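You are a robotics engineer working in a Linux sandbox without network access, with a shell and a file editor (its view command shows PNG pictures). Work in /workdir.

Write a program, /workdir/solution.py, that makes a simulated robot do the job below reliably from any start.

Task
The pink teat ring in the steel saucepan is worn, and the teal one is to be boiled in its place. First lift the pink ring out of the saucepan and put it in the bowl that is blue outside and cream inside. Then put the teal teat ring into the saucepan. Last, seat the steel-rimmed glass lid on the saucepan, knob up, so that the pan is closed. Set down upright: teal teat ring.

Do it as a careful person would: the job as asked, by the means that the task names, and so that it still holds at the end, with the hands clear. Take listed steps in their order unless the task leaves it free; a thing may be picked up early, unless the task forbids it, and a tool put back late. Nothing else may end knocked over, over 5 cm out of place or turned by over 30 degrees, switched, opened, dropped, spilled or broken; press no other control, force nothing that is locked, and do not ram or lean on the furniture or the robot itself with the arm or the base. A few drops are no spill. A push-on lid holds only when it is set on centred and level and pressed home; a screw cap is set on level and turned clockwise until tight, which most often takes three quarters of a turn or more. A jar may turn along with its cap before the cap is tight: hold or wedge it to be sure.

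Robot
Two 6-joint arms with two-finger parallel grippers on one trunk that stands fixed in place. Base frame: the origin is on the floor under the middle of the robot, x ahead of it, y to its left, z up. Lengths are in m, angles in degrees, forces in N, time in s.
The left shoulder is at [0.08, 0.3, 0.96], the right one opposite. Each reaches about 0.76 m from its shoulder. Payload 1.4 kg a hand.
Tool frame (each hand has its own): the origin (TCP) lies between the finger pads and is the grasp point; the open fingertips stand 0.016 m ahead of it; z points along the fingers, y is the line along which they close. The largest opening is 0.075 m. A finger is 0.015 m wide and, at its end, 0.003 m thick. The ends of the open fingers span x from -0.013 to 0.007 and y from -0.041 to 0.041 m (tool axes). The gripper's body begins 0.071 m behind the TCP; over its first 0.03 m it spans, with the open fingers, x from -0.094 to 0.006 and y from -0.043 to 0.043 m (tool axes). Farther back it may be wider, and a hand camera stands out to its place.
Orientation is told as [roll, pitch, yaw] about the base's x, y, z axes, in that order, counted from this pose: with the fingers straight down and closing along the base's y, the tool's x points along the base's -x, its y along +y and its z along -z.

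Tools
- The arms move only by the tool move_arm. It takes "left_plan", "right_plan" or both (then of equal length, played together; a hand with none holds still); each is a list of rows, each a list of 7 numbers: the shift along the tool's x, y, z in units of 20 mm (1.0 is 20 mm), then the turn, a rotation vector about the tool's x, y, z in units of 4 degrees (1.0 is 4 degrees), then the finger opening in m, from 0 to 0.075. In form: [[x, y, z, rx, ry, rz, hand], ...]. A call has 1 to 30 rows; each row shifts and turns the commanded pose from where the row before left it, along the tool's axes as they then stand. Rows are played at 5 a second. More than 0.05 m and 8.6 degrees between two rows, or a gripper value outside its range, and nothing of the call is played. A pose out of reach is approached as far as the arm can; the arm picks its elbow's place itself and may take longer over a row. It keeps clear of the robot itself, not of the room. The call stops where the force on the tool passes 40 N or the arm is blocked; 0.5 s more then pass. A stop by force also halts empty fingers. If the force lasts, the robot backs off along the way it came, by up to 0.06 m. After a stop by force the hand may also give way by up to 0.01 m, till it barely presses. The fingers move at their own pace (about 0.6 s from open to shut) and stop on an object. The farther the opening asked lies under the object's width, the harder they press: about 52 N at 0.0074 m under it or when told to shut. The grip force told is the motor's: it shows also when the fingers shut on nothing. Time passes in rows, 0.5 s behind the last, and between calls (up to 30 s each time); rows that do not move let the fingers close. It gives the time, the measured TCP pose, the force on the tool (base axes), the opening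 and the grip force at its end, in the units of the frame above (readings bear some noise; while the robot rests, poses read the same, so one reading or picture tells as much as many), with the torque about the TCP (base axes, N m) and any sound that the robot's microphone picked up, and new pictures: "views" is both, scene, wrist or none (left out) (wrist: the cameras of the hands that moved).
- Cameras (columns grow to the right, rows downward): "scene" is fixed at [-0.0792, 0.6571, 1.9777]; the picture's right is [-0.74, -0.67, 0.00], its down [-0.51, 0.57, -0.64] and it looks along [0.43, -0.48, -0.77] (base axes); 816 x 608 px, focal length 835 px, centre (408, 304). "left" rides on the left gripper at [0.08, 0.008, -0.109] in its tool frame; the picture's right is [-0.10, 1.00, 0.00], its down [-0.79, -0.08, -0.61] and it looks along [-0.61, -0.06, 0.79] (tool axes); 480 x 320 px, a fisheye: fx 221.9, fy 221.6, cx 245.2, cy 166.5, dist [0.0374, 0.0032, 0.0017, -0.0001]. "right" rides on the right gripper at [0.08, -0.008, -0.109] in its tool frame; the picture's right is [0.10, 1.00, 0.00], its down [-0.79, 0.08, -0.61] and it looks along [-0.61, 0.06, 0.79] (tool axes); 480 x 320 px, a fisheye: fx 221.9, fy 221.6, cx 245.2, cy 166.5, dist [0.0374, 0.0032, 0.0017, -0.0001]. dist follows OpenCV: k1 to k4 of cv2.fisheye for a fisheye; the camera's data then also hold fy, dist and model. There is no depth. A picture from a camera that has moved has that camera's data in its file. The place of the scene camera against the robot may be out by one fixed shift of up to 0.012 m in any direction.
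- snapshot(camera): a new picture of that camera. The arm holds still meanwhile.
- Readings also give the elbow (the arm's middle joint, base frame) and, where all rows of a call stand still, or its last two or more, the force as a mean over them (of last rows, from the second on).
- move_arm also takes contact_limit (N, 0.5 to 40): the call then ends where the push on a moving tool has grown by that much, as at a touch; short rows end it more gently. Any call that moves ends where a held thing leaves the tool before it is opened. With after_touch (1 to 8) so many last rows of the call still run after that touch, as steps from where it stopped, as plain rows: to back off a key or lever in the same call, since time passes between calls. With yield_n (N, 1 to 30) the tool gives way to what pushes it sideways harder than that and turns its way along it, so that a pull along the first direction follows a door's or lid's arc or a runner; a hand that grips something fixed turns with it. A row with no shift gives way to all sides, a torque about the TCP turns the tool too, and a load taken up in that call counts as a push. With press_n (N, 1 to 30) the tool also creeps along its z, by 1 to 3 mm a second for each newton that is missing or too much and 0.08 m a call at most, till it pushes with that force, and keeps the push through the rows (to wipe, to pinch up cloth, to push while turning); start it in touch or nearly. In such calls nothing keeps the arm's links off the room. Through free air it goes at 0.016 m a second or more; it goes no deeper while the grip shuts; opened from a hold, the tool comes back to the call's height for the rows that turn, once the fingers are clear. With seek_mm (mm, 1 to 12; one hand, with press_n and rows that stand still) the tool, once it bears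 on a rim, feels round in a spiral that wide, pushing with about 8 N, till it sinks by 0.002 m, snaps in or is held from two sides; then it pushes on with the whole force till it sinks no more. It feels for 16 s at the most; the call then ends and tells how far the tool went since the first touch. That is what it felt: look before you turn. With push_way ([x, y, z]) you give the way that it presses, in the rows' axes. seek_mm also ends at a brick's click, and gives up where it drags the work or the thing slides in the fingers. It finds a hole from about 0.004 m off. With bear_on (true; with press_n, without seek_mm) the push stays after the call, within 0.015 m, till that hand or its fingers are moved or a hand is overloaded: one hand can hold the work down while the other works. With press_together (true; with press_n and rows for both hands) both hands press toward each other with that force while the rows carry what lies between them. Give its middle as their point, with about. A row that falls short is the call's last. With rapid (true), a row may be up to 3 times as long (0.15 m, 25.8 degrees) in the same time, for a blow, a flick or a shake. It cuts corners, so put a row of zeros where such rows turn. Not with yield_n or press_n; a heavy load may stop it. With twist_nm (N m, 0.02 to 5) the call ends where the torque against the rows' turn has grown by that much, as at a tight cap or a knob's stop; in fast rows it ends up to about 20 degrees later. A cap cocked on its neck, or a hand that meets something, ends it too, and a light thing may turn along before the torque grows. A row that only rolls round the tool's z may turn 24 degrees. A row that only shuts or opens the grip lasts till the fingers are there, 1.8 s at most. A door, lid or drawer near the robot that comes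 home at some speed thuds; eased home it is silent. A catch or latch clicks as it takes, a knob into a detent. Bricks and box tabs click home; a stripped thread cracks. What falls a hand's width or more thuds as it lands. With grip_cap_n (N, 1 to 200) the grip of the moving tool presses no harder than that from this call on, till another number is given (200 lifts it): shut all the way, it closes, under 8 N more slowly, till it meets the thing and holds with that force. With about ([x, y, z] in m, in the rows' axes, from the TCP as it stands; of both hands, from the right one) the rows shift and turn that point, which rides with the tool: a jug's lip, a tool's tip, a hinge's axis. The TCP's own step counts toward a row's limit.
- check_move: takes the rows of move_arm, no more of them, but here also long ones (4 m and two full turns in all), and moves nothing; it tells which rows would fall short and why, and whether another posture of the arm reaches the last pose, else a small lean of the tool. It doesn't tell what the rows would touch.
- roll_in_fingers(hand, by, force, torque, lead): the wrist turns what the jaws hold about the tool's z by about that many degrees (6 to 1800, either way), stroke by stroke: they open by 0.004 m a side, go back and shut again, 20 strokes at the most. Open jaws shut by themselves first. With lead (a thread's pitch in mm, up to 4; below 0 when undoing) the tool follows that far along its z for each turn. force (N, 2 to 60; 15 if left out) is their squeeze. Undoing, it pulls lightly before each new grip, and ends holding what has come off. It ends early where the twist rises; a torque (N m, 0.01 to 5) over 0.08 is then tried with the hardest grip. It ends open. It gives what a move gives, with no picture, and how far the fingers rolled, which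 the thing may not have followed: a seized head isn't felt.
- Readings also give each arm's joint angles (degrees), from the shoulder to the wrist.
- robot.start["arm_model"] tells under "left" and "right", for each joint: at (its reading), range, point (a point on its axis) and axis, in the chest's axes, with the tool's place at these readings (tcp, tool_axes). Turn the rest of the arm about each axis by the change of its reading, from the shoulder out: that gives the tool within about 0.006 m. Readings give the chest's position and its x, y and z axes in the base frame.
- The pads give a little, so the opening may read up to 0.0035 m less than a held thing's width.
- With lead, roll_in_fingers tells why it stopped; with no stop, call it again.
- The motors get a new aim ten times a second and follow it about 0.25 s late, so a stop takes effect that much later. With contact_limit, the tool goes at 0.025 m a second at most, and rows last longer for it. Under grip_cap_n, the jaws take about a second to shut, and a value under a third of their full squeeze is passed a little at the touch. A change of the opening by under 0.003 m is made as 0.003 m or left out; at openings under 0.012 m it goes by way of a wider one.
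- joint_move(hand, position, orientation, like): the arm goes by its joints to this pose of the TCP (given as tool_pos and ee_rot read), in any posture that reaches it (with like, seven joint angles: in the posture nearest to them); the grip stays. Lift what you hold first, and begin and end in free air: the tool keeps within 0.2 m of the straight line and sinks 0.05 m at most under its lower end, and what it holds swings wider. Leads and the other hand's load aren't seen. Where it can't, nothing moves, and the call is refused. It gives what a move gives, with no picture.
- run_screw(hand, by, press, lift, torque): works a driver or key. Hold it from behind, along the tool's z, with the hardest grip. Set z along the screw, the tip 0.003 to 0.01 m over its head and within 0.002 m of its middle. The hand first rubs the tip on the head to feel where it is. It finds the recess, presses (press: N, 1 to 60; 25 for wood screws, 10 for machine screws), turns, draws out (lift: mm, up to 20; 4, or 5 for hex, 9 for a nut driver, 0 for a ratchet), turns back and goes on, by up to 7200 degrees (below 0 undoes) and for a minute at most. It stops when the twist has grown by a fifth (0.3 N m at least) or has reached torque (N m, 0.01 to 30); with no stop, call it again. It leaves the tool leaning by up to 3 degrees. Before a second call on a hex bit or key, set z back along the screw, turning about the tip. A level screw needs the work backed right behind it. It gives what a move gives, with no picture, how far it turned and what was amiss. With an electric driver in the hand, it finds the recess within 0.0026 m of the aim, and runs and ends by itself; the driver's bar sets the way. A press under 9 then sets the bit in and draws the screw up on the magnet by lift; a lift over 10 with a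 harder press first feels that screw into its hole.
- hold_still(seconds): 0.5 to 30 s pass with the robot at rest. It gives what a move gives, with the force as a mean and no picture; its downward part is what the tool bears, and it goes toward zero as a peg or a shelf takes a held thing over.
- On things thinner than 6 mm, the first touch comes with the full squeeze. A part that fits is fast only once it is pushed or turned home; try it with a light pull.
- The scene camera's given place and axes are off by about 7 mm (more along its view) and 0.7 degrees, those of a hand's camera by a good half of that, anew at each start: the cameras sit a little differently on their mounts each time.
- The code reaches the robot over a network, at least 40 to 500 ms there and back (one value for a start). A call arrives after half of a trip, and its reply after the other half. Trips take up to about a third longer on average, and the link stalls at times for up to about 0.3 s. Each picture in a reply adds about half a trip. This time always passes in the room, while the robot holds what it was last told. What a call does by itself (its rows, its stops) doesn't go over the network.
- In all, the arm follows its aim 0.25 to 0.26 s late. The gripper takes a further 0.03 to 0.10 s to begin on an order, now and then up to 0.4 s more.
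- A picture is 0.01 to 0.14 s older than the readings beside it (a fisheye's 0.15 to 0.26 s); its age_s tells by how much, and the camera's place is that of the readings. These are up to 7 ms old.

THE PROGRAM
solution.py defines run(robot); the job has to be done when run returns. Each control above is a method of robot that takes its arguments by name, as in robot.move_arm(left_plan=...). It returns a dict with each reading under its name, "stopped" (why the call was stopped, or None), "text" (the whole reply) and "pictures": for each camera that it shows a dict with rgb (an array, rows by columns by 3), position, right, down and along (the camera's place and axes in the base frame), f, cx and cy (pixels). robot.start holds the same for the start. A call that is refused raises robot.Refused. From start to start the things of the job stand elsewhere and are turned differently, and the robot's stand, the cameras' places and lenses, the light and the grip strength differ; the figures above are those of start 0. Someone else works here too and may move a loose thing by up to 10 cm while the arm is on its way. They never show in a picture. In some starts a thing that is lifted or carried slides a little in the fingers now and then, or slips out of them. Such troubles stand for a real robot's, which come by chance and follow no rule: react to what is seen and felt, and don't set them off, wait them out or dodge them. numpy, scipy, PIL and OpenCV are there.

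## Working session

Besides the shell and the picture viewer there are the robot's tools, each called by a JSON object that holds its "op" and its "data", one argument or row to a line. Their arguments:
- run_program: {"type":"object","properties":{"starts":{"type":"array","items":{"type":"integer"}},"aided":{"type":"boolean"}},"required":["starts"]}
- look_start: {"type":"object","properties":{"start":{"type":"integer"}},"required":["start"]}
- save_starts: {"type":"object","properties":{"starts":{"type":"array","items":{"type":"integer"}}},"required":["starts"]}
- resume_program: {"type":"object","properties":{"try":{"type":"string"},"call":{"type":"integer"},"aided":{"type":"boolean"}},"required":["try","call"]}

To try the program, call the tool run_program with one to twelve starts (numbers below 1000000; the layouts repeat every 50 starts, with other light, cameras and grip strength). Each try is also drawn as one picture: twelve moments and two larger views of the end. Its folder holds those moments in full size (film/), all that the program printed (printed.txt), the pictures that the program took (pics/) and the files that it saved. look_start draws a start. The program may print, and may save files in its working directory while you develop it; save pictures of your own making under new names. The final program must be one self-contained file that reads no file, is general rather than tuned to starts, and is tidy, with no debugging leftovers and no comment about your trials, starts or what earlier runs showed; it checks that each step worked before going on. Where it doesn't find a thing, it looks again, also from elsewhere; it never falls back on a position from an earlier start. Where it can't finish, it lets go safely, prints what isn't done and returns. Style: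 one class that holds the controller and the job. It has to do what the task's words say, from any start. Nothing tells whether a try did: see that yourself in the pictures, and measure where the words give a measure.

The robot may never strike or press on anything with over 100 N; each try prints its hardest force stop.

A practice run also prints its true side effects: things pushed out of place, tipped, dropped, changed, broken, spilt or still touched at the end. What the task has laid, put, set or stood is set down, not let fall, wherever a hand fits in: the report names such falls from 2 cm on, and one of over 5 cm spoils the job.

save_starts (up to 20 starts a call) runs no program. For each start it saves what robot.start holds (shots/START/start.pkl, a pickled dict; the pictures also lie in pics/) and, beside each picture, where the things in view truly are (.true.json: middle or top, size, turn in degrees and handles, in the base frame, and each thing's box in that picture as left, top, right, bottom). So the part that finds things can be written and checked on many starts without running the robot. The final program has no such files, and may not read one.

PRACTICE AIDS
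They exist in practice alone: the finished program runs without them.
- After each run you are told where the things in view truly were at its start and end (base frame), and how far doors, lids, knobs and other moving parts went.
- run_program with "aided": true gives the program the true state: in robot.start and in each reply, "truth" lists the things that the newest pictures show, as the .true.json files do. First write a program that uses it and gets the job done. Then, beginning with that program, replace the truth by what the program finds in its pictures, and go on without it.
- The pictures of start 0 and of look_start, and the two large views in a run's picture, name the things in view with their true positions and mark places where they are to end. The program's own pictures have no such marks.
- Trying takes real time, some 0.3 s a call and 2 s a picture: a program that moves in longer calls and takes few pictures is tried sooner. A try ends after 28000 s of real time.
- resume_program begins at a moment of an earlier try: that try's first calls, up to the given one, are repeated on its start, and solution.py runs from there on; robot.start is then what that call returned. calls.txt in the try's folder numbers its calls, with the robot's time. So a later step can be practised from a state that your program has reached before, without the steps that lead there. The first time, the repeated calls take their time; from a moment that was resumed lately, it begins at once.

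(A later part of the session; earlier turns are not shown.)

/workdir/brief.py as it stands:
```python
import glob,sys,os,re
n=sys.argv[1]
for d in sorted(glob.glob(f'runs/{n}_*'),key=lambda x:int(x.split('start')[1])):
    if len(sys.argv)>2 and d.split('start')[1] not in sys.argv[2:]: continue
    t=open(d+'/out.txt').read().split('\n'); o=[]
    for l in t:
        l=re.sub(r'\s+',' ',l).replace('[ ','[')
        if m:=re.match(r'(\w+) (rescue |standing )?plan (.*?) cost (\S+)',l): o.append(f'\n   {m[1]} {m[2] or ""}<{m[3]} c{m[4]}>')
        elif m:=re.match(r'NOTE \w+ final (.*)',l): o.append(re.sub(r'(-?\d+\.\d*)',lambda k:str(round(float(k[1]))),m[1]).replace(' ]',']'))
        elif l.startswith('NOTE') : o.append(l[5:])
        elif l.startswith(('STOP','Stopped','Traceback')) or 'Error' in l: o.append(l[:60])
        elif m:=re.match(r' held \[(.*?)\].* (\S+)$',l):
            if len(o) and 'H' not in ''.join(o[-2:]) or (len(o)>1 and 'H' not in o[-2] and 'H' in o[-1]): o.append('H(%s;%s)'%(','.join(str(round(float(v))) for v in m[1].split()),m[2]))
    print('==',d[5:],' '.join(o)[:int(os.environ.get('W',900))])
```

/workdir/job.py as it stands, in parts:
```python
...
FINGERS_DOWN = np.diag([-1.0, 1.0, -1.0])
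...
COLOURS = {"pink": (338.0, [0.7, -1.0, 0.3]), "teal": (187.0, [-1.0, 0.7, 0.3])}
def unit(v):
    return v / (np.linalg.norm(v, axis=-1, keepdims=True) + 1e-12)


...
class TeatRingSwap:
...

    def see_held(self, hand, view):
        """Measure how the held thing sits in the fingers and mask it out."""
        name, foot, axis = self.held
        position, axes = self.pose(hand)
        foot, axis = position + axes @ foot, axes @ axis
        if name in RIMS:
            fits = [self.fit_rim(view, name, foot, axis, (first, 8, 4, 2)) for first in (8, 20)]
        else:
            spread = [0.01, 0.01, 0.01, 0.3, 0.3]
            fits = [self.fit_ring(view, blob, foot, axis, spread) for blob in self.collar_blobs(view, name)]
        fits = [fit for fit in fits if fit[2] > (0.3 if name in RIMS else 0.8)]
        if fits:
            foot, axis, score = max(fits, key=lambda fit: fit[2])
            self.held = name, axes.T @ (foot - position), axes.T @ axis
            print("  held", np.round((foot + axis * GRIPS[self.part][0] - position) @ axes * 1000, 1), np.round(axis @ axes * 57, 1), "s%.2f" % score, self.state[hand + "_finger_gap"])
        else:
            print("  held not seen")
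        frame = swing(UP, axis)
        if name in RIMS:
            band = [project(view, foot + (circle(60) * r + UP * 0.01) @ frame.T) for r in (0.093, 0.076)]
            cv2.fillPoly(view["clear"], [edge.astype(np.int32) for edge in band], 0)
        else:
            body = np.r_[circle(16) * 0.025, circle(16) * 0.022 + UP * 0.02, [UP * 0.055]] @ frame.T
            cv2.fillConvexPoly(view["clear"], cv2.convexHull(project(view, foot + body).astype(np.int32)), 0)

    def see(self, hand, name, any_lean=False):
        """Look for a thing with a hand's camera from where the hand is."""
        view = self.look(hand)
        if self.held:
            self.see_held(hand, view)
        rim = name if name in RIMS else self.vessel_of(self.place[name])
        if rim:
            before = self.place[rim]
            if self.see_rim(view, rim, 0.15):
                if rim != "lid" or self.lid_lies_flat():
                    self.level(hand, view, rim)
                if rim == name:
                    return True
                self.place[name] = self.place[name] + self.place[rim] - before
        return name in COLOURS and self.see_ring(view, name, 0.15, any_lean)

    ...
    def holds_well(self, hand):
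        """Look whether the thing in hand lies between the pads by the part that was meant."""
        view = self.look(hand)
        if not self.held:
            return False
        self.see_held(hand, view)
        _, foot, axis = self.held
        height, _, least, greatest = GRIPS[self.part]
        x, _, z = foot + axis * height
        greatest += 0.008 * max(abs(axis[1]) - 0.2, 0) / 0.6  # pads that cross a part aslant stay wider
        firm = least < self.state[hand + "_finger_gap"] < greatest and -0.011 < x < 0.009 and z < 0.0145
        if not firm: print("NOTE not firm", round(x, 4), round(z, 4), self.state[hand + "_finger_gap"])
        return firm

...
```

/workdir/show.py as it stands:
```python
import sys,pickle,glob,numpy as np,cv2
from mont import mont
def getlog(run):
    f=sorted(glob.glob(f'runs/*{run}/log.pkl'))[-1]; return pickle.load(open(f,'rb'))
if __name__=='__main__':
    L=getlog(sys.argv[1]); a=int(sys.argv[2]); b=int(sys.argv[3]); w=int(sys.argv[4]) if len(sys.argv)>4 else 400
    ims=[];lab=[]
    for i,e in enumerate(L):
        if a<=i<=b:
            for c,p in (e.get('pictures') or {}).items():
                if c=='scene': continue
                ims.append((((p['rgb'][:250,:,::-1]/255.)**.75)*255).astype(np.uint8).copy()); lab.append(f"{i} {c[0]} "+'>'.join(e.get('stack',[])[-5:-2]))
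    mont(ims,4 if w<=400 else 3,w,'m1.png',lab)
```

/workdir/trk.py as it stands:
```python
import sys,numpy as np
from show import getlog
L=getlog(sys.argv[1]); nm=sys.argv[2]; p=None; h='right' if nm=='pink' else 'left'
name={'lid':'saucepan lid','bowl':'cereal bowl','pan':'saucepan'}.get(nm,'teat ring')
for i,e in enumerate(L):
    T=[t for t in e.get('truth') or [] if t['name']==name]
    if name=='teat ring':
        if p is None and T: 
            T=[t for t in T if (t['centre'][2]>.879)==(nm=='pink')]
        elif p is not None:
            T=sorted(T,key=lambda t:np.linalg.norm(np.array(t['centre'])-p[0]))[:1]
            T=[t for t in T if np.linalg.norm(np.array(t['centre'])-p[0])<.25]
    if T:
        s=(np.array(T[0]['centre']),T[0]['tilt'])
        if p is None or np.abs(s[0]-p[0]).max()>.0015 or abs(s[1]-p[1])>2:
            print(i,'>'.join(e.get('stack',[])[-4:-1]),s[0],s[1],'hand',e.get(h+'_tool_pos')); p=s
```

```bash
cd /workdir && W=1500 python brief.py 022; tail -45 runs/022_start400/out.txt | cut -c1-160; python trk.py 022_start400 teal | tail -22
```

```text
== 022_start363 
   pink <0.0 36.0 0.0 c3.6> [0 0 2] H(2,0,7;0.0102) H(2,-1,8;0.0102) 
   teal <-10.0 66.0 30.0 c31.3> 
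   teal <-10.0 68.0 35.0 c35.7> [-5 2 7] [5 -2 -2] [-5 6 -2] [-1 2 1] H(2,0,7;0.0096) H(2,-1,6;0.0096) 
   lid <0.0 44.0 0.0 c4.4> 
   lid <0.0 44.0 0.0 c4.4> [1 0 2] H(4,0,9;0.0402) H(4,0,9;0.0402)
== 022_start387 
   pink <0.0 30.0 0.0 c3.0> [0 -1 2] H(2,0,9;0.0104) H(1,0,11;0.0104) 
   teal <0.0 70.0 35.0 c36.5> [1 -1 2] H(3,0,9;0.0106) H(3,0,10;0.0106) 
   lid <0.0 46.0 0.0 c4.6> [1 -2 3] H(4,0,9;0.0401) H(4,0,9;0.0401)
== 022_start388 
   pink <0.0 38.0 0.0 c4.9> 
   pink <0.0 38.0 0.0 c4.9> [0 0 2] H(-2,0,7;0.0114) H(-2,0,7;0.0114) 
   teal <0.0 66.0 25.0 c29.6> [-2 2 2] H(2,0,10;0.0103) H(2,1,10;0.0099) 
   lid <0.0 36.0 0.0 c3.6> [0 -2 4] [6 -2 -1] [2 0 -1] H(0,0,6;0.0403) H(0,0,6;0.0403)
== 022_start400 
   pink <0.0 42.0 0.0 c10.8> [1 0 3] H(4,0,10;0.0092) H(4,0,11;0.0092) 
   teal <0.0 68.0 -40.0 c43.7> [-1 -1 2] H(5,0,12;0.009) H(4,-2,15;0.009) STOPPED 75 stopped in row 3 (left hand): the held thing left lost teal 
   teal rescue <collar [18.] [92.] left 49.0 c99.6> 
   teal rescue <dome [-30.] [60.] left 17.0 cinf> 
   teal rescue <collar [18.] [96.] left 53.0 c98.2> 
   teal rescue <dome [-30.] [60.] left 17.0 cinf> 
   teal rescue <collar [18.] [96.] left 53.0 c98.0> 
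   teal rescue <dome [18.] [92.] left 49.0 c124.5> 
   teal rescue <collar [18.] [96.] left 53.0 c102.5> 
   teal rescue <dome [-30.] [60.] left 17.0 cinf> [1 0 3] H(-4,-1,15;0.0451) not firm -0.0038 0.0146 0.0451 Traceback (most recent call last): ValueError: Expected `angles` to be at most 2-dimensional wi
== 022_start437 
   pink <0.0 30.0 0.0 c3.0> [0 -1 2] H(4,0,10;0.0098) H(4,0,12;0.0096) 
   teal <0.0 68.0 30.0 c31.8> [-1 -3 0] [0 0 -1] H(1,1,6;0.0128) H(2,0,9;0.0099) 
   lid <0.0 46.0 0.0 c4.6> [1 0 2] H(3,0,9;0.0402) H(3,0,9;0.0402)
== 022_start450 
   pink <0.0 42.0 0.0 c9.6> [1 0 2] H(1,0,6;0.0106) H(0,-1,7;0.0106) 
   teal <0.0 68.0 -40.0 c46.8> [2 2 1] H(2,-2,8;0.0122) H(2,-1,12;0.0096) 
   lid <0.0 36.0 0.0 c3.6> [-1 -1 3] H(3,0,8;0.0401) H(3,0,8;0.0401)
== 022_start500 
   pink <0.0 42.0 0.0 c9.5> [-3 -1 2] H(1,0,8;0.0104) H(1,0,9;0.0104) 
   teal <0.0 70.0 -45.0 c50.3> [4 0 -4] [2 -2 -5] 
   teal <0.0 68.0 -40.0 c48.5> [-3 -1 0] H(4,-1,9;0.0097) H(4,-1,9;0.0094) 
   lid <0.0 36.0 0.0 c3.6> [2 -1 3] H(2,0,9;0.04) STOPPED 115 stopped in row 6 (left hand): the held thing lef lost lid 
   lid <0.0 36.0 0.0 c3.6> [-1 -2 2] H(2,0,8;0.04) H(2,0,8;0.04)
== 022_start550 
   pink <0.0 42.0 0.0 c9.0> [1 0 4] [-1 0 0] H(2,0,6;0.0099) H(2,0,6;0.0099) 
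   teal <0.0 70.0 -45.0 c50.8> [-6 -2 13] [9 4 -10] [1 -4 -8] [1 -4 -8] [1 -1 -9] 
   teal <0.0 70.0 -45.0 c52.1> [1 -4 -1] [4 -1 -2] [3 -2 -2] H(4,-1,7;0.0091) H(5,-1,7;0.0091) 
   lid <0.0 36.0 0.0 c3.6> 
   lid <0.0 36.0 0.0 c3.6> [1 0 2] H(5,0,8;0.0403) H(5,0,8;0.0403)
locate teal 0.0 True s0.89 [ 0.2  0.2 -0.1] [-0.61 -0.75 -0.26]
check teal [10.9 -7.4 22.2] 104.8
teal rescue plan collar [18.] [96.] left 53.0 cost 98.0 reach 0.0100 room 0.0042
teal rescue plan dome [18.] [92.] left 49.0 cost 124.5 reach 0.0184 room 0.0015
teal 0.07 True s1.05 [2.6 6.4 1.8] [-0.42 -0.75 -0.51] err [-1.3  0.5 -8.3]
teal 0.042 True s0.97 [-2.2 -0.5  1.8] [-0.43 -0.74 -0.52] err [-1.2  1.   7.5]
teal 0.018 True s0.97 [2.1 1.6 0.1] [-0.4  -0.71 -0.58] err [ 2.2 -1.4  5.8]
locate teal 0.0 True s0.87 [-3.2 -8.5 -3.3] [-0.53 -0.77 -0.36]
locate teal 0.0 True s0.89 [ 0.  -0.4 -0.3] [-0.56 -0.76 -0.34]
check teal [11.2 -6.8 22.6] 110.0
teal rescue plan collar [18.] [96.] left 53.0 cost 102.5 reach 0.0137 room 0.0029
teal rescue plan dome [-30.] [60.] left 17.0 cost inf reach -1.0000 room 0.0000
teal 0.07 True s0.91 [5.4 8.1 2.3] [-0.39 -0.72 -0.57] err [-1.2 -3.  -4.5]
teal 0.042 True s0.95 [-3.8  0.1  2.8] [-0.37 -0.7  -0.62] err [-0.1  2.1  6.2]
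teal 0.018 True s0.93 [-7.8 -4.3  1.3] [-0.41 -0.78 -0.47] err [ 2.  -1.8  3.9]
teal 0.002 False s0.00 [0. 0. 0.] [-0.41 -0.78 -0.47] err [0.9 0.9 1.2]
NOTE teal final [1.3 0.1 3. ]
  held not seen
  held [-3.8 -0.8 14.6] [56.1 -2.7  9.8] s0.97 0.0451
NOTE not firm -0.0038 0.0146 0.0451
Traceback (most recent call last):
  File "solution.py", line 8, in run
    try: J.run()
         ~~~~~^^
  File "/workdir/job.py", line 1120, in run
    step(hand)
    ~~~~^^^^^^
  File "/workdir/job.py", line 1102, in fill_pan
    self.transfer(hand, "teal", "pan")
    ~~~~~~~~~~~~~^^^^^^^^^^^^^^^^^^^^^
  File "/workdir/job.py", line 1090, in transfer
    set_down = attempts_left and self.pick(hand, name, vessel, attempts_left > 6) and self.put(hand, vessel)
                                 ~~~~~~~~~^^^^^^^^^^^^^^^^^^^^^^^^^^^^^^^^^^^^^^^
  File "/workdir/job.py", line 1004, in pick
    self.set_down(hand, *(self.plan_standing(hand) if name == "teal" else self.taken))
                          ~~~~~~~~~~~~~~~~~~^^^^^^
  File "/workdir/job.py", line 862, in plan_standing
    axes = orientation(self.heading(hand, spots)[:, None], np.array([24.0, 36.0, 48.0]))
  File "/workdir/job.py", line 123, in orientation
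    return Rotation.from_euler("ZYZ", angles, degrees=True).as_matrix() @ FINGERS_DOWN
           ~~~~~~~~~~~~~~~~~~~^^^^^^^^^^^^^^^^^^^^^^^^^^^^^
  File "scipy/spatial/transform/_rotation.pyx", line 1428, in scipy.spatial.transform._rotation.Rotation.from_euler
  File "scipy/spatial/transform/_rotation.pyx", line 541, in scipy.spatial.transform._rotation._format_angles
ValueError: Expected `angles` to be at most 2-dimensional with width equal to number of axes specified, got (109, 3, 3) for shape

0  [0.802 0.216 0.876] 0 hand [0.3982, 0.2997, 0.8852]
67 pick>grasp>set_grip [0.804 0.211 0.878] 4 hand [0.798, 0.2195, 0.9175]
69 pick>lift>move [0.767 0.21  0.976] 17 hand [0.7589, 0.2237, 1.0177]
```

```bash
cd /workdir && cat t_i.py | head -30; grep -a -E "held|release|put|lost" runs/022_start400/out.txt | sed -n 8,30p | cut -c1-130; python - <<'E'
import glob,re
rows=[]
for d in sorted(glob.glob('runs/02[0-2]_*')):
    cur=None
    for l in open(d+'/out.txt',errors='ignore'):
        if m:=re.match(r'(teal|pink|lid) (rescue )?plan',l): cur=[d[5:],m[1],[]] ; rows.append(cur)
        elif cur and (m:=re.match(r'  held \[(.*?)\].* (\S+)$',l)): cur[2].append([round(float(v)) for v in m[1].split()][::2]+[round(float(m[2])*1e4)])
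        elif cur and l.startswith('NOTE lost'): cur[2].append('LOST')
for r in rows:
    if r[1]!='lid' and len(r[2])>2 and (any(v!='LOST' and (v[1]>=12 or abs(v[0])>=6) for v in r[2]) or 'LOST' in r[2]): print(*r)
E
```

```text
import glob,sys,pickle,numpy as np
from job import *
nm=sys.argv[1]; h='right' if nm=='pink' else 'left'
for d in sum([sorted(glob.glob(f'runs/{n}_*')) for n in sys.argv[2:]],[]):
    L=pickle.load(open(d+'/log.pkl','rb'))
    for i,e in enumerate(L):
        if i and e['stack'][-2]=='set_grip' and e['args'].get(h+'_plan',[[1]])[-1][-1]==0 and any((x['job']['held'] or [0])[0]==nm for x in L[i+1:i+3]):
            k=next(k for k in range(i+1,len(L)) if 'lift' in L[k]['stack'])
            k2=k+1
            while 'lift' in L[k2]['stack']: k2+=1
            def tr(e):
                p=np.array(e[h+'_tool_pos']); T=[t for t in e.get('truth') or [] if t['name']=='teat ring']
                return np.array(min(T,key=lambda t:np.linalg.norm(t['centre']-p))['centre'])
            def sn(H): return H and np.round((H[1]+H[2]*.045)*1000).astype(int)
            a=L[i-1]; A=Rotation.from_euler("xyz",e[h+"_ee_rot"],degrees=True).as_matrix()@FINGERS_DOWN
            j=e['job']; B=A@j['lean'][h]; err=B.T@(j['place'][nm]+j['axis'][nm]*.045-a[h+'_tool_pos'])
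            print(d[5:],'tilt %d'%angle(A[:,2],-UP),'before',np.round(err*1000).astype(int),'gap',e[h+'_finger_gap'],e[h+'_grip_force'],'hand',np.round((np.array(e[h+'_tool_pos'])-a[h+'_tool_pos'])*1000).astype(int),'ring',np.round((tr(e)-tr(a))*1000).astype(int),'F',np.round(a[h+'_force']).astype(int),np.round(e[h+'_force']).astype(int),'seen',sn(L[k2+1]['job']['held']),L[k2][h+'_finger_gap'],'STOP' if L[k]['stopped'] else '')
put 0.07 True s0.89 [1.7 3.1 0.6] err [-2.4 -0.7  5.1]
  held [-2.   0.6 21.1] [-43.6   1.6 -36.7] s0.87 0.0092
put 0.042 True s0.96 [-2.  -0.1 -0.8] err [-0.1 -1.5 -0.6]
  held not seen
  held [ 5.1 -0.5 11.5] [-48.8 -18.8 -22.6] s0.95 0.009
teal release 0.0 50.0 -10.0 cost 6.6 reach 0.1228 room 0.0163 off 19.1
teal release 0.0 50.0 -10.0 cost 6.6 reach 0.1228 room 0.0163 off 19.1
  held [ 3.9 -1.5 15.3] [-48.8 -18.  -23.4] s0.93 0.009
put 0.13 True s1.10 [-1.3  1.4  4.3] err [1.9 0.9 7.4]
  held [ 3.9 -1.5 16. ] [-49.  -18.1 -22.9] s0.90 0.009
put 0.07 True s1.05 [-0.1  0.3 -0.4] err [-4.7  0.7  7.5]
STOPPED 75 stopped in row 3 (left hand): the held thing left the tool; the commanded pose is now the measured one
NOTE lost teal
  held not seen
  held [-3.8 -0.8 14.6] [56.1 -2.7  9.8] s0.97 0.0451
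    set_down = attempts_left and self.pick(hand, name, vessel, attempts_left > 6) and self.put(hand, vessel)
020_start209 teal [[0, 6, 101], [0, 10, 101], [0, 8, 101], [-2, 12, 101]]
020_start213 pink [[2, 9, 102], [2, 10, 102], [1, 12, 102], [0, 14, 102]]
020_start320 teal [[2, 6, 97], [2, 6, 97], [3, 13, 87], [-5, 34, 87]]
020_start326 teal [[0, 6, 102], [0, 6, 102], [-3, 12, 102]]
020_start327 pink [[3, 9, 103], [2, 10, 103], [2, 11, 103], [2, 12, 103]]
020_start335 teal [[2, 11, 128], [4, 12, 96], [4, 10, 90], [4, 13, 86]]
020_start338 pink [[-1, 6, 110], [-1, 7, 110], [-1, 8, 110], [-7, 16, 110]]
020_start339 teal [[1, 8, 99], [1, 10, 99], [0, 11, 99], [-1, 14, 99]]
020_start342 teal [[1, 8, 101], [0, 9, 101], [-1, 12, 101], [-2, 13, 101]]
021_start330 pink [[0, 10, 97], [0, 11, 97], [-1, 12, 97], [-1, 13, 97]]
021_start330 teal [[1, 7, 103], [0, 8, 103], [-1, 12, 103], [-3, 16, 103]]
021_start350 pink [[2, 4, 99], [2, 4, 99], [2, 4, 99], [-5, 12, 99]]
021_start350 teal [[-3, 11, 109], [-3, 12, 109], [-3, 13, 109], [-3, 13, 109]]
021_start367 pink [[3, 9, 101], [3, 9, 101], [2, 11, 101], [2, 12, 101]]
021_start367 teal [[1, 4, 97], [1, 4, 97], [0, 6, 97], [-3, 13, 97]]
021_start374 pink [[6, 6, 89], [5, 6, 89], [5, 8, 89], [5, 8, 89]]
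021_start382 pink [[4, 9, 97], [4, 10, 97], [3, 12, 97], [3, 12, 97]]
021_start387 pink [[3, 9, 102], [2, 11, 102], [2, 12, 102], [2, 12, 102]]
021_start400 pink [[0, 6, 106], [0, 7, 106], [-1, 9, 106], [-10, 23, 106]]
022_start363 pink [[2, 7, 102], [2, 8, 102], [1, 10, 102], [0, 13, 102]]
022_start387 pink [[2, 9, 104], [1, 11, 104], [0, 12, 104], [0, 12, 104]]
022_start388 pink [[-2, 7, 114], [-2, 7, 114], [-2, 9, 114], [-5, 13, 110]]
022_start388 teal [[2, 10, 103], [2, 10, 99], [3, 11, 91], [3, 12, 91]]
022_start400 pink [[4, 10, 92], [4, 11, 92], [3, 12, 92], [-2, 21, 92]]
022_start400 teal [[5, 12, 90], [4, 15, 90], [4, 16, 90], 'LOST']
022_start437 pink [[4, 10, 98], [4, 12, 96], [3, 12, 96], [4, 13, 96]]
022_start450 pink [[1, 6, 106], [0, 7, 106], [-1, 10, 106], [-8, 20, 106]]
022_start450 teal [[2, 8, 122], [2, 12, 96], [3, 11, 96], [3, 12, 96]]
022_start500 pink [[1, 8, 104], [1, 9, 104], [1, 10, 104], [0, 12, 104]]
```

```bash
cd /workdir && python - <<'E'
s=open('job.py').read()
s=s.replace('''    return Rotation.from_euler("ZYZ", angles, degrees=True).as_matrix() @ FINGERS_DOWN
''','''    turns = Rotation.from_euler("ZYZ", angles.reshape(-1, 3), degrees=True).as_matrix()
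    return turns.reshape(angles.shape + (3,)) @ FINGERS_DOWN
''')
s=s.replace('''    def see_held(self, hand, view):
        """Measure how the held thing sits in the fingers and mask it out."""''','''    def see_held(self, hand, view, afresh=False):
        """Measure how the held thing sits in the fingers and mask it out."""''')
s=s.replace('''            foot, axis, score = max(fits, key=lambda fit: fit[2])
            self.held =''','''            found, axis, score = max(fits, key=lambda fit: fit[2])
            # A ring slides across the line of sight; its apparent size only changes with the light.
            sight = unit(found - view["origin"]) * (name in COLOURS and not afresh)
            foot = found - sight * ((found - foot) @ sight)
            self.held =''')
s=s.replace('''        self.see_held(hand, view)
        _, foot, axis = self.held''','''        self.see_held(hand, view, afresh=True)
        _, foot, axis = self.held''')
s=s.replace("and z < 0.0145","and z < 0.0135")
open('job.py','w').write(s)
E
grep -n "Rotation\." job.py | cut -c1-170
cat > drops.json <<'E'
{"401":["teal","lift",0.8],"402":["teal","lower",0.95],"403":["pink","lift",0.7],"404":["pink","lower",0.5],"405":["lid","lower",0.6],"406":["teal","lower",0.4],"407":["pink","lower",0.95],"408":["teal","lower",0.9]}
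E
```

```text
123:    turns = Rotation.from_euler("ZYZ", angles.reshape(-1, 3), degrees=True).as_matrix()
209:        return Rotation.from_euler("xyz", self.state[hand + "_ee_rot"], degrees=True).as_matrix() @ FINGERS_DOWN
232:        twist = Rotation.from_matrix(read.T @ axes @ self.lean[hand].T).as_rotvec()
248:        turns = start_axes @ Rotation.from_rotvec(way * Rotation.from_matrix(start_axes.T @ axes).as_rotvec()).as_matrix()
495:        frame = Rotation.from_euler("ZY", [np.arctan2(axis[1], axis[0]), np.radians(angle(axis, UP))]).as_matrix()
823:        across = Rotation.from_rotvec(axis * np.radians(twist)).apply(unit(np.cross(UP, axis)))
```

{"op": "run_program", "data": {
  "starts": [401,402,403,404,405,406,407,408],
  "aided": true
}}

```text
start 401: the program ran to its end; ended at 257 s after 163 calls; force stops 0; side effects: none; picture: runs/023_start401/film.png
truly, at the start (base frame, m): teat ring middle [0.5, -0.02, 0.881], turned -90.0 degrees; cereal bowl middle [0.448, -0.312, 0.884], turned 78.0 degrees; teat ring middle [0.676, 0.262, 0.876], turned -87.0 degrees; saucepan middle [0.583, -0.02, 0.899], turned 0.0 degrees; saucepan lid middle [0.483, 0.284, 0.879], turned -41.0 degrees; top drawer middle [0.549, 0.147, 0.706], slid to 0.0 (shut 0.0, open 0.38); teat cover middle [0.637, 0.533, 0.875], turned -90.0 degrees; kitchen scale middle [0.715, -0.37, 0.859], turned -87.0 degrees; spare teat cover middle [0.8, 0.2, 0.875], turned -90.0 degrees; pan cupboard left door middle [0.369, -0.336, 0.454], turned to 0.0 degrees (shut 0.0, open 100.0)
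truly, at the end (base frame, m): teat ring middle [0.448, -0.314, 0.884], turned -126.0 degrees; cereal bowl middle [0.448, -0.312, 0.884], turned 78.0 degrees; teat ring middle [0.5, -0.02, 0.881], turned 177.0 degrees; saucepan middle [0.583, -0.02, 0.899], turned 0.0 degrees; saucepan lid middle [0.5, -0.021, 0.965], turned -75.0 degrees
truly, parts that move: top drawer slides from 0 (shut) to 380 (open) mm: 0 at the start, 0 to 0 on the way, 0 at the end; pan cupboard left door turns from 0 (shut) to 100 (open) degrees: 0 at the start, 0 to 0 on the way, 0 at the end; kitchen scale tare button slides from 0 (shut) to 2 (open) mm: -0 at the start, -0 to -0 on the way, -0 at the end; microwave door turns from 0 (shut) to 100 (open) degrees: 0 at the start, 0 to 0 on the way, 0 at the end; kettle switch turns from 0 (shut) to 14 (open) degrees: 0 at the start, 0 to 0 on the way, 0 at the end; kettle lid turns from 0 (shut) to 85 (open) degrees: -0 at the start, -0 to -0 on the way, -0 at the end; middle drawer slides from 0 (shut) to 380 (open) mm: 0 at the start, 0 to 0 on the way, 0 at the end

start 402: the program ran to its end; ended at 384 s after 189 calls; force stops 0; side effects: teat ring tipped; teat ring was dropped, not set down; teat ring was let fall 15 cm into its place; picture: runs/023_start402/film.png
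truly, at the start (base frame, m): teat ring middle [0.5, 0.08, 0.881], turned -90.0 degrees; cereal bowl middle [0.471, -0.2, 0.884], turned -7.0 degrees; teat ring middle [0.698, 0.275, 0.876], turned -25.0 degrees; saucepan middle [0.583, 0.08, 0.899], turned 0.0 degrees; saucepan lid middle [0.527, 0.292, 0.879], turned -76.0 degrees; top drawer middle [0.549, 0.247, 0.706], slid to 0.0 (shut 0.0, open 0.38); kitchen scale tare button middle [0.632, -0.329, 0.869], slid to -0.0 (shut 0.0, open 0.002); spare teat cover middle [0.8, 0.3, 0.875], turned -90.0 degrees; kitchen scale middle [0.715, -0.27, 0.859], turned -87.0 degrees; teat cover middle [0.637, 0.633, 0.875], turned -90.0 degrees; middle drawer middle [0.539, 0.247, 0.478], slid to 0.0 (shut 0.0, open 0.38); pan cupboard left door middle [0.369, -0.236, 0.454], turned to 0.0 degrees (shut 0.0, open 100.0)
truly, at the end (base frame, m): teat ring middle [0.473, -0.203, 0.884], turned -118.0 degrees; cereal bowl middle [0.471, -0.2, 0.884], turned -7.0 degrees; teat ring middle [0.472, 0.012, 0.87], turned 96.0 degrees; saucepan middle [0.557, 0.054, 0.899], turned 5.0 degrees; saucepan lid middle [0.527, 0.292, 0.879], turned -76.0 degrees; kitchen scale tare button middle [0.632, -0.329, 0.869], slid to -0.0 (shut 0.0, open 0.002)
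truly, parts that move: top drawer slides from 0 (shut) to 380 (open) mm: 0 at the start, 0 to 0 on the way, 0 at the end; kitchen scale tare button slides from 0 (shut) to 2 (open) mm: -0 at the start, -0 to -0 on the way, -0 at the end; middle drawer slides from 0 (shut) to 380 (open) mm: 0 at the start, 0 to 0 on the way, 0 at the end; pan cupboard left door turns from 0 (shut) to 100 (open) degrees: 0 at the start, 0 to 0 on the way, 0 at the end; microwave door turns from 0 (shut) to 100 (open) degrees: 0 at the start, 0 to 0 on the way, 0 at the end; kettle switch turns from 0 (shut) to 14 (open) degrees: 0 at the start, 0 to 0 on the way, 0 at the end; kettle lid turns from 0 (shut) to 85 (open) degrees: -0 at the start, -0 to -0 on the way, -0 at the end

start 403: the program ran to its end; ended at 184 s after 81 calls; force stops 0; side effects: spare ring was dropped, not set down; teat ring was let fall 6 cm into its place; picture: runs/023_start403/film.png
truly, at the start (base frame, m): teat ring middle [0.5, 0.08, 0.881], turned -90.0 degrees; cereal bowl middle [0.447, -0.253, 0.884], turned 177.0 degrees; teat ring middle [0.704, 0.226, 0.876], turned 159.0 degrees; saucepan middle [0.583, 0.08, 0.899], turned 0.0 degrees; saucepan lid middle [0.449, 0.336, 0.879], turned -51.0 degrees; top drawer middle [0.549, 0.247, 0.706], slid to 0.0 (shut 0.0, open 0.38); kitchen scale tare button middle [0.632, -0.329, 0.869], slid to -0.0 (shut 0.0, open 0.002); kitchen scale middle [0.715, -0.27, 0.859], turned -87.0 degrees; pan cupboard left door middle [0.369, -0.236, 0.454], turned to 0.0 degrees (shut 0.0, open 100.0)
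truly, at the end (base frame, m): teat ring middle [0.465, 0.05, 0.881], turned -91.0 degrees; cereal bowl middle [0.447, -0.253, 0.884], turned 177.0 degrees; teat ring middle [0.704, 0.226, 0.876], turned 159.0 degrees; saucepan middle [0.583, 0.08, 0.899], turned 0.0 degrees; saucepan lid middle [0.449, 0.336, 0.879], turned -51.0 degrees; kitchen scale tare button middle [0.632, -0.329, 0.869], slid to -0.0 (shut 0.0, open 0.002)
truly, parts that move: top drawer slides from 0 (shut) to 380 (open) mm: 0 at the start, 0 to 0 on the way, 0 at the end; kitchen scale tare button slides from 0 (shut) to 2 (open) mm: -0 at the start, -0 to -0 on the way, -0 at the end; pan cupboard left door turns from 0 (shut) to 100 (open) degrees: 0 at the start, 0 to 0 on the way, 0 at the end; microwave door turns from 0 (shut) to 100 (open) degrees: 0 at the start, 0 to 0 on the way, 0 at the end; kitchen timer dial turns from 0 (shut) to 355 (open) degrees: 0 at the start, 0 to 0 on the way, 0 at the end; microwave turntable turns from 0 (shut) to 90 (open) degrees: 0 at the start, 0 to 0 on the way, 0 at the end

start 404: the program ran to its end; ended at 117 s after 65 calls; force stops 0; side effects: spare ring was dropped, not set down; teat ring was let fall 11 cm into its place; picture: runs/023_start404/film.png
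truly, at the start (base frame, m): teat ring middle [0.5, 0.03, 0.881], turned -90.0 degrees; cereal bowl middle [0.457, -0.201, 0.884], turned -62.0 degrees; teat ring middle [0.699, 0.263, 0.876], turned -115.0 degrees; saucepan middle [0.583, 0.03, 0.899], turned 0.0 degrees; saucepan lid middle [0.47, 0.368, 0.879], turned -48.0 degrees; top drawer middle [0.549, 0.197, 0.706], slid to 0.0 (shut 0.0, open 0.38); kitchen scale tare button middle [0.632, -0.379, 0.869], slid to -0.0 (shut 0.0, open 0.002); kitchen scale middle [0.715, -0.32, 0.859], turned -87.0 degrees; pan cupboard left door middle [0.369, -0.286, 0.454], turned to 0.0 degrees (shut 0.0, open 100.0); teat cover middle [0.637, 0.583, 0.875], turned -90.0 degrees
truly, at the end (base frame, m): teat ring middle [0.427, -0.116, 0.876], turned -102.0 degrees; cereal bowl middle [0.457, -0.201, 0.884], turned -62.0 degrees; teat ring middle [0.699, 0.263, 0.876], turned -115.0 degrees; saucepan middle [0.583, 0.03, 0.899], turned 0.0 degrees; saucepan lid middle [0.47, 0.368, 0.879], turned -48.0 degrees; kitchen scale tare button middle [0.632, -0.379, 0.869], slid to -0.0 (shut 0.0, open 0.002)
truly, parts that move: top drawer slides from 0 (shut) to 380 (open) mm: 0 at the start, 0 to 0 on the way, 0 at the end; kitchen scale tare button slides from 0 (shut) to 2 (open) mm: -0 at the start, -0 to -0 on the way, -0 at the end; pan cupboard left door turns from 0 (shut) to 100 (open) degrees: 0 at the start, 0 to 0 on the way, 0 at the end

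start 405: the program ran to its end; ended at 296 s after 158 calls; force stops 0; side effects: none; picture: runs/023_start405/film.png
truly, at the start (base frame, m): teat ring middle [0.55, 0.08, 0.881], turned -90.0 degrees; cereal bowl middle [0.465, -0.27, 0.884], turned 75.0 degrees; teat ring middle [0.718, 0.251, 0.876], turned -14.0 degrees; saucepan middle [0.633, 0.08, 0.899], turned 0.0 degrees; saucepan lid middle [0.547, 0.371, 0.879], turned -111.0 degrees; top drawer middle [0.599, 0.247, 0.706], slid to 0.0 (shut 0.0, open 0.38); kitchen scale tare button middle [0.682, -0.329, 0.869], slid to -0.0 (shut 0.0, open 0.002); teat cover middle [0.687, 0.633, 0.875], turned -90.0 degrees; pan cupboard left door middle [0.419, -0.236, 0.454], turned to 0.0 degrees (shut 0.0, open 100.0)
truly, at the end (base frame, m): teat ring middle [0.464, -0.268, 0.884], turned -124.0 degrees; cereal bowl middle [0.465, -0.27, 0.884], turned 75.0 degrees; teat ring middle [0.549, 0.082, 0.881], turned -34.0 degrees; saucepan middle [0.633, 0.079, 0.899], turned 0.0 degrees; saucepan lid middle [0.551, 0.078, 0.966], turned -166.0 degrees
truly, parts that move: top drawer slides from 0 (shut) to 380 (open) mm: 0 at the start, 0 to 0 on the way, 0 at the end; kitchen scale tare button slides from 0 (shut) to 2 (open) mm: -0 at the start, -0 to -0 on the way, -0 at the end; pan cupboard left door turns from 0 (shut) to 100 (open) degrees: 0 at the start, 0 to 0 on the way, 0 at the end; microwave door turns from 0 (shut) to 100 (open) degrees: 0 at the start, 0 to 0 on the way, 0 at the end; kettle switch turns from 0 (shut) to 14 (open) degrees: 0 at the start, 0 to 0 on the way, 0 at the end; middle drawer slides from 0 (shut) to 380 (open) mm: 0 at the start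, 0 to 0 on the way, 0 at the end; kettle lid turns from 0 (shut) to 85 (open) degrees: -0 at the start, -0 to -0 on the way, -0 at the end

start 406: the program ran to its end; ended at 457 s after 242 calls; force stops 0; side effects: teat ring on the floor; teat ring was dropped, not set down; picture: runs/023_start406/film.png
truly, at the start (base frame, m): teat ring middle [0.5, 0.08, 0.881], turned -90.0 degrees; cereal bowl middle [0.418, -0.237, 0.884], turned 16.0 degrees; teat ring middle [0.699, 0.328, 0.876], turned -87.0 degrees; saucepan middle [0.583, 0.08, 0.899], turned 0.0 degrees; saucepan lid middle [0.467, 0.425, 0.879], turned 163.0 degrees; kitchen scale tare button middle [0.632, -0.329, 0.869], slid to -0.0 (shut 0.0, open 0.002); kitchen scale middle [0.715, -0.27, 0.859], turned -87.0 degrees; spare teat cover middle [0.8, 0.3, 0.875], turned -90.0 degrees; microwave door middle [0.668, -0.584, 0.991], turned to 0.0 degrees (shut 0.0, open 100.0); teat cover middle [0.637, 0.633, 0.875], turned -90.0 degrees; middle drawer middle [0.539, 0.247, 0.478], slid to 0.0 (shut 0.0, open 0.38); pan cupboard left door middle [0.369, -0.236, 0.454], turned to 0.0 degrees (shut 0.0, open 100.0)
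truly, at the end (base frame, m): teat ring middle [0.419, -0.238, 0.884], turned -121.0 degrees; cereal bowl middle [0.418, -0.237, 0.884], turned 16.0 degrees; teat ring middle [0.315, 0.324, 0.026], turned -155.0 degrees; saucepan middle [0.583, 0.08, 0.899], turned 0.0 degrees; saucepan lid middle [0.467, 0.425, 0.879], turned 163.0 degrees; kitchen scale tare button middle [0.632, -0.329, 0.869], slid to -0.0 (shut 0.0, open 0.002); top drawer middle [0.549, 0.247, 0.706], slid to 0.0 (shut 0.0, open 0.38)
truly, parts that move: kitchen scale tare button slides from 0 (shut) to 2 (open) mm: -0 at the start, -0 to -0 on the way, -0 at the end; microwave door turns from 0 (shut) to 100 (open) degrees: 0 at the start, 0 to 0 on the way, 0 at the end; middle drawer slides from 0 (shut) to 380 (open) mm: 0 at the start, 0 to 0 on the way, 0 at the end; pan cupboard left door turns from 0 (shut) to 100 (open) degrees: 0 at the start, 0 to 0 on the way, 0 at the end; top drawer slides from 0 (shut) to 380 (open) mm: 0 at the start, 0 to 0 on the way, 0 at the end; kettle lid turns from 0 (shut) to 85 (open) degrees: -0 at the start, -0 to -0 on the way, -0 at the end; kettle switch turns from 0 (shut) to 14 (open) degrees: 0 at the start, 0 to 0 on the way, 0 at the end

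start 407: the program ran to its end; ended at 233 s after 159 calls; force stops 0; side effects: spare ring was dropped, not set down; teat ring was let fall 13 cm into its place; picture: runs/023_start407/film.png
truly, at the start (base frame, m): teat ring middle [0.55, -0.02, 0.881], turned -90.0 degrees; cereal bowl middle [0.477, -0.294, 0.884], turned -128.0 degrees; teat ring middle [0.727, 0.206, 0.876], turned 3.0 degrees; saucepan middle [0.633, -0.02, 0.899], turned 0.0 degrees; saucepan lid middle [0.48, 0.235, 0.879], turned -111.0 degrees; top drawer middle [0.599, 0.147, 0.706], slid to 0.0 (shut 0.0, open 0.38); teat cover middle [0.687, 0.533, 0.875], turned -90.0 degrees; pan cupboard left door middle [0.419, -0.336, 0.454], turned to 0.0 degrees (shut 0.0, open 100.0)
truly, at the end (base frame, m): teat ring middle [0.46, -0.292, 0.873], turned -98.0 degrees; cereal bowl middle [0.473, -0.291, 0.884], turned -104.0 degrees; teat ring middle [0.549, -0.016, 0.881], turned -23.0 degrees; saucepan middle [0.633, -0.02, 0.899], turned 0.0 degrees; saucepan lid middle [0.551, -0.021, 0.966], turned -135.0 degrees
truly, parts that move: top drawer slides from 0 (shut) to 380 (open) mm: 0 at the start, 0 to 0 on the way, 0 at the end; pan cupboard left door turns from 0 (shut) to 100 (open) degrees: 0 at the start, 0 to 0 on the way, 0 at the end; kitchen scale tare button slides from 0 (shut) to 2 (open) mm: -0 at the start, -0 to -0 on the way, -0 at the end; microwave door turns from 0 (shut) to 100 (open) degrees: 0 at the start, 0 to 0 on the way, 0 at the end; kettle switch turns from 0 (shut) to 14 (open) degrees: 0 at the start, 0 to 0 on the way, 0 at the end; kettle lid turns from 0 (shut) to 85 (open) degrees: -0 at the start, -0 to -0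 on the way, -0 at the end; middle drawer slides from 0 (shut) to 380 (open) mm: 0 at the start, 0 to 0 on the way, 0 at the end

start 408: the program ran to its end; ended at 226 s after 135 calls; force stops 0; side effects: teat ring tipped; teat ring was dropped, not set down; teat ring was let fall 15 cm into its place; picture: runs/023_start408/film.png
truly, at the start (base frame, m): teat ring middle [0.5, -0.02, 0.881], turned -90.0 degrees; cereal bowl middle [0.473, -0.3, 0.884], turned -130.0 degrees; teat ring middle [0.717, 0.117, 0.876], turned 160.0 degrees; saucepan middle [0.583, -0.02, 0.899], turned 0.0 degrees; saucepan lid middle [0.501, 0.254, 0.879], turned -148.0 degrees; top drawer middle [0.549, 0.147, 0.706], slid to 0.0 (shut 0.0, open 0.38); teat cover middle [0.637, 0.533, 0.875], turned -90.0 degrees; kitchen scale tare button middle [0.632, -0.429, 0.869], slid to -0.0 (shut 0.0, open 0.002); kitchen scale middle [0.715, -0.37, 0.859], turned -87.0 degrees; spare teat cover middle [0.8, 0.2, 0.875], turned -90.0 degrees; pan cupboard left door middle [0.369, -0.336, 0.454], turned to 0.0 degrees (shut 0.0, open 100.0)
truly, at the end (base frame, m): teat ring middle [0.474, -0.298, 0.884], turned -121.0 degrees; cereal bowl middle [0.473, -0.3, 0.884], turned -130.0 degrees; teat ring middle [0.513, -0.059, 0.87], turned -87.0 degrees; saucepan middle [0.583, -0.02, 0.899], turned 0.0 degrees; saucepan lid middle [0.501, 0.254, 0.879], turned -148.0 degrees; kitchen scale tare button middle [0.632, -0.429, 0.869], slid to -0.0 (shut 0.0, open 0.002)
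truly, parts that move: top drawer slides from 0 (shut) to 380 (open) mm: 0 at the start, 0 to 0 on the way, 0 at the end; kitchen scale tare button slides from 0 (shut) to 2 (open) mm: -0 at the start, -0 to -0 on the way, -0 at the end; pan cupboard left door turns from 0 (shut) to 100 (open) degrees: 0 at the start, 0 to 0 on the way, 0 at the end; microwave door turns from 0 (shut) to 100 (open) degrees: 0 at the start, 0 to 0 on the way, 0 at the end; kettle switch turns from 0 (shut) to 14 (open) degrees: 0 at the start, 0 to 0 on the way, 0 at the end
```

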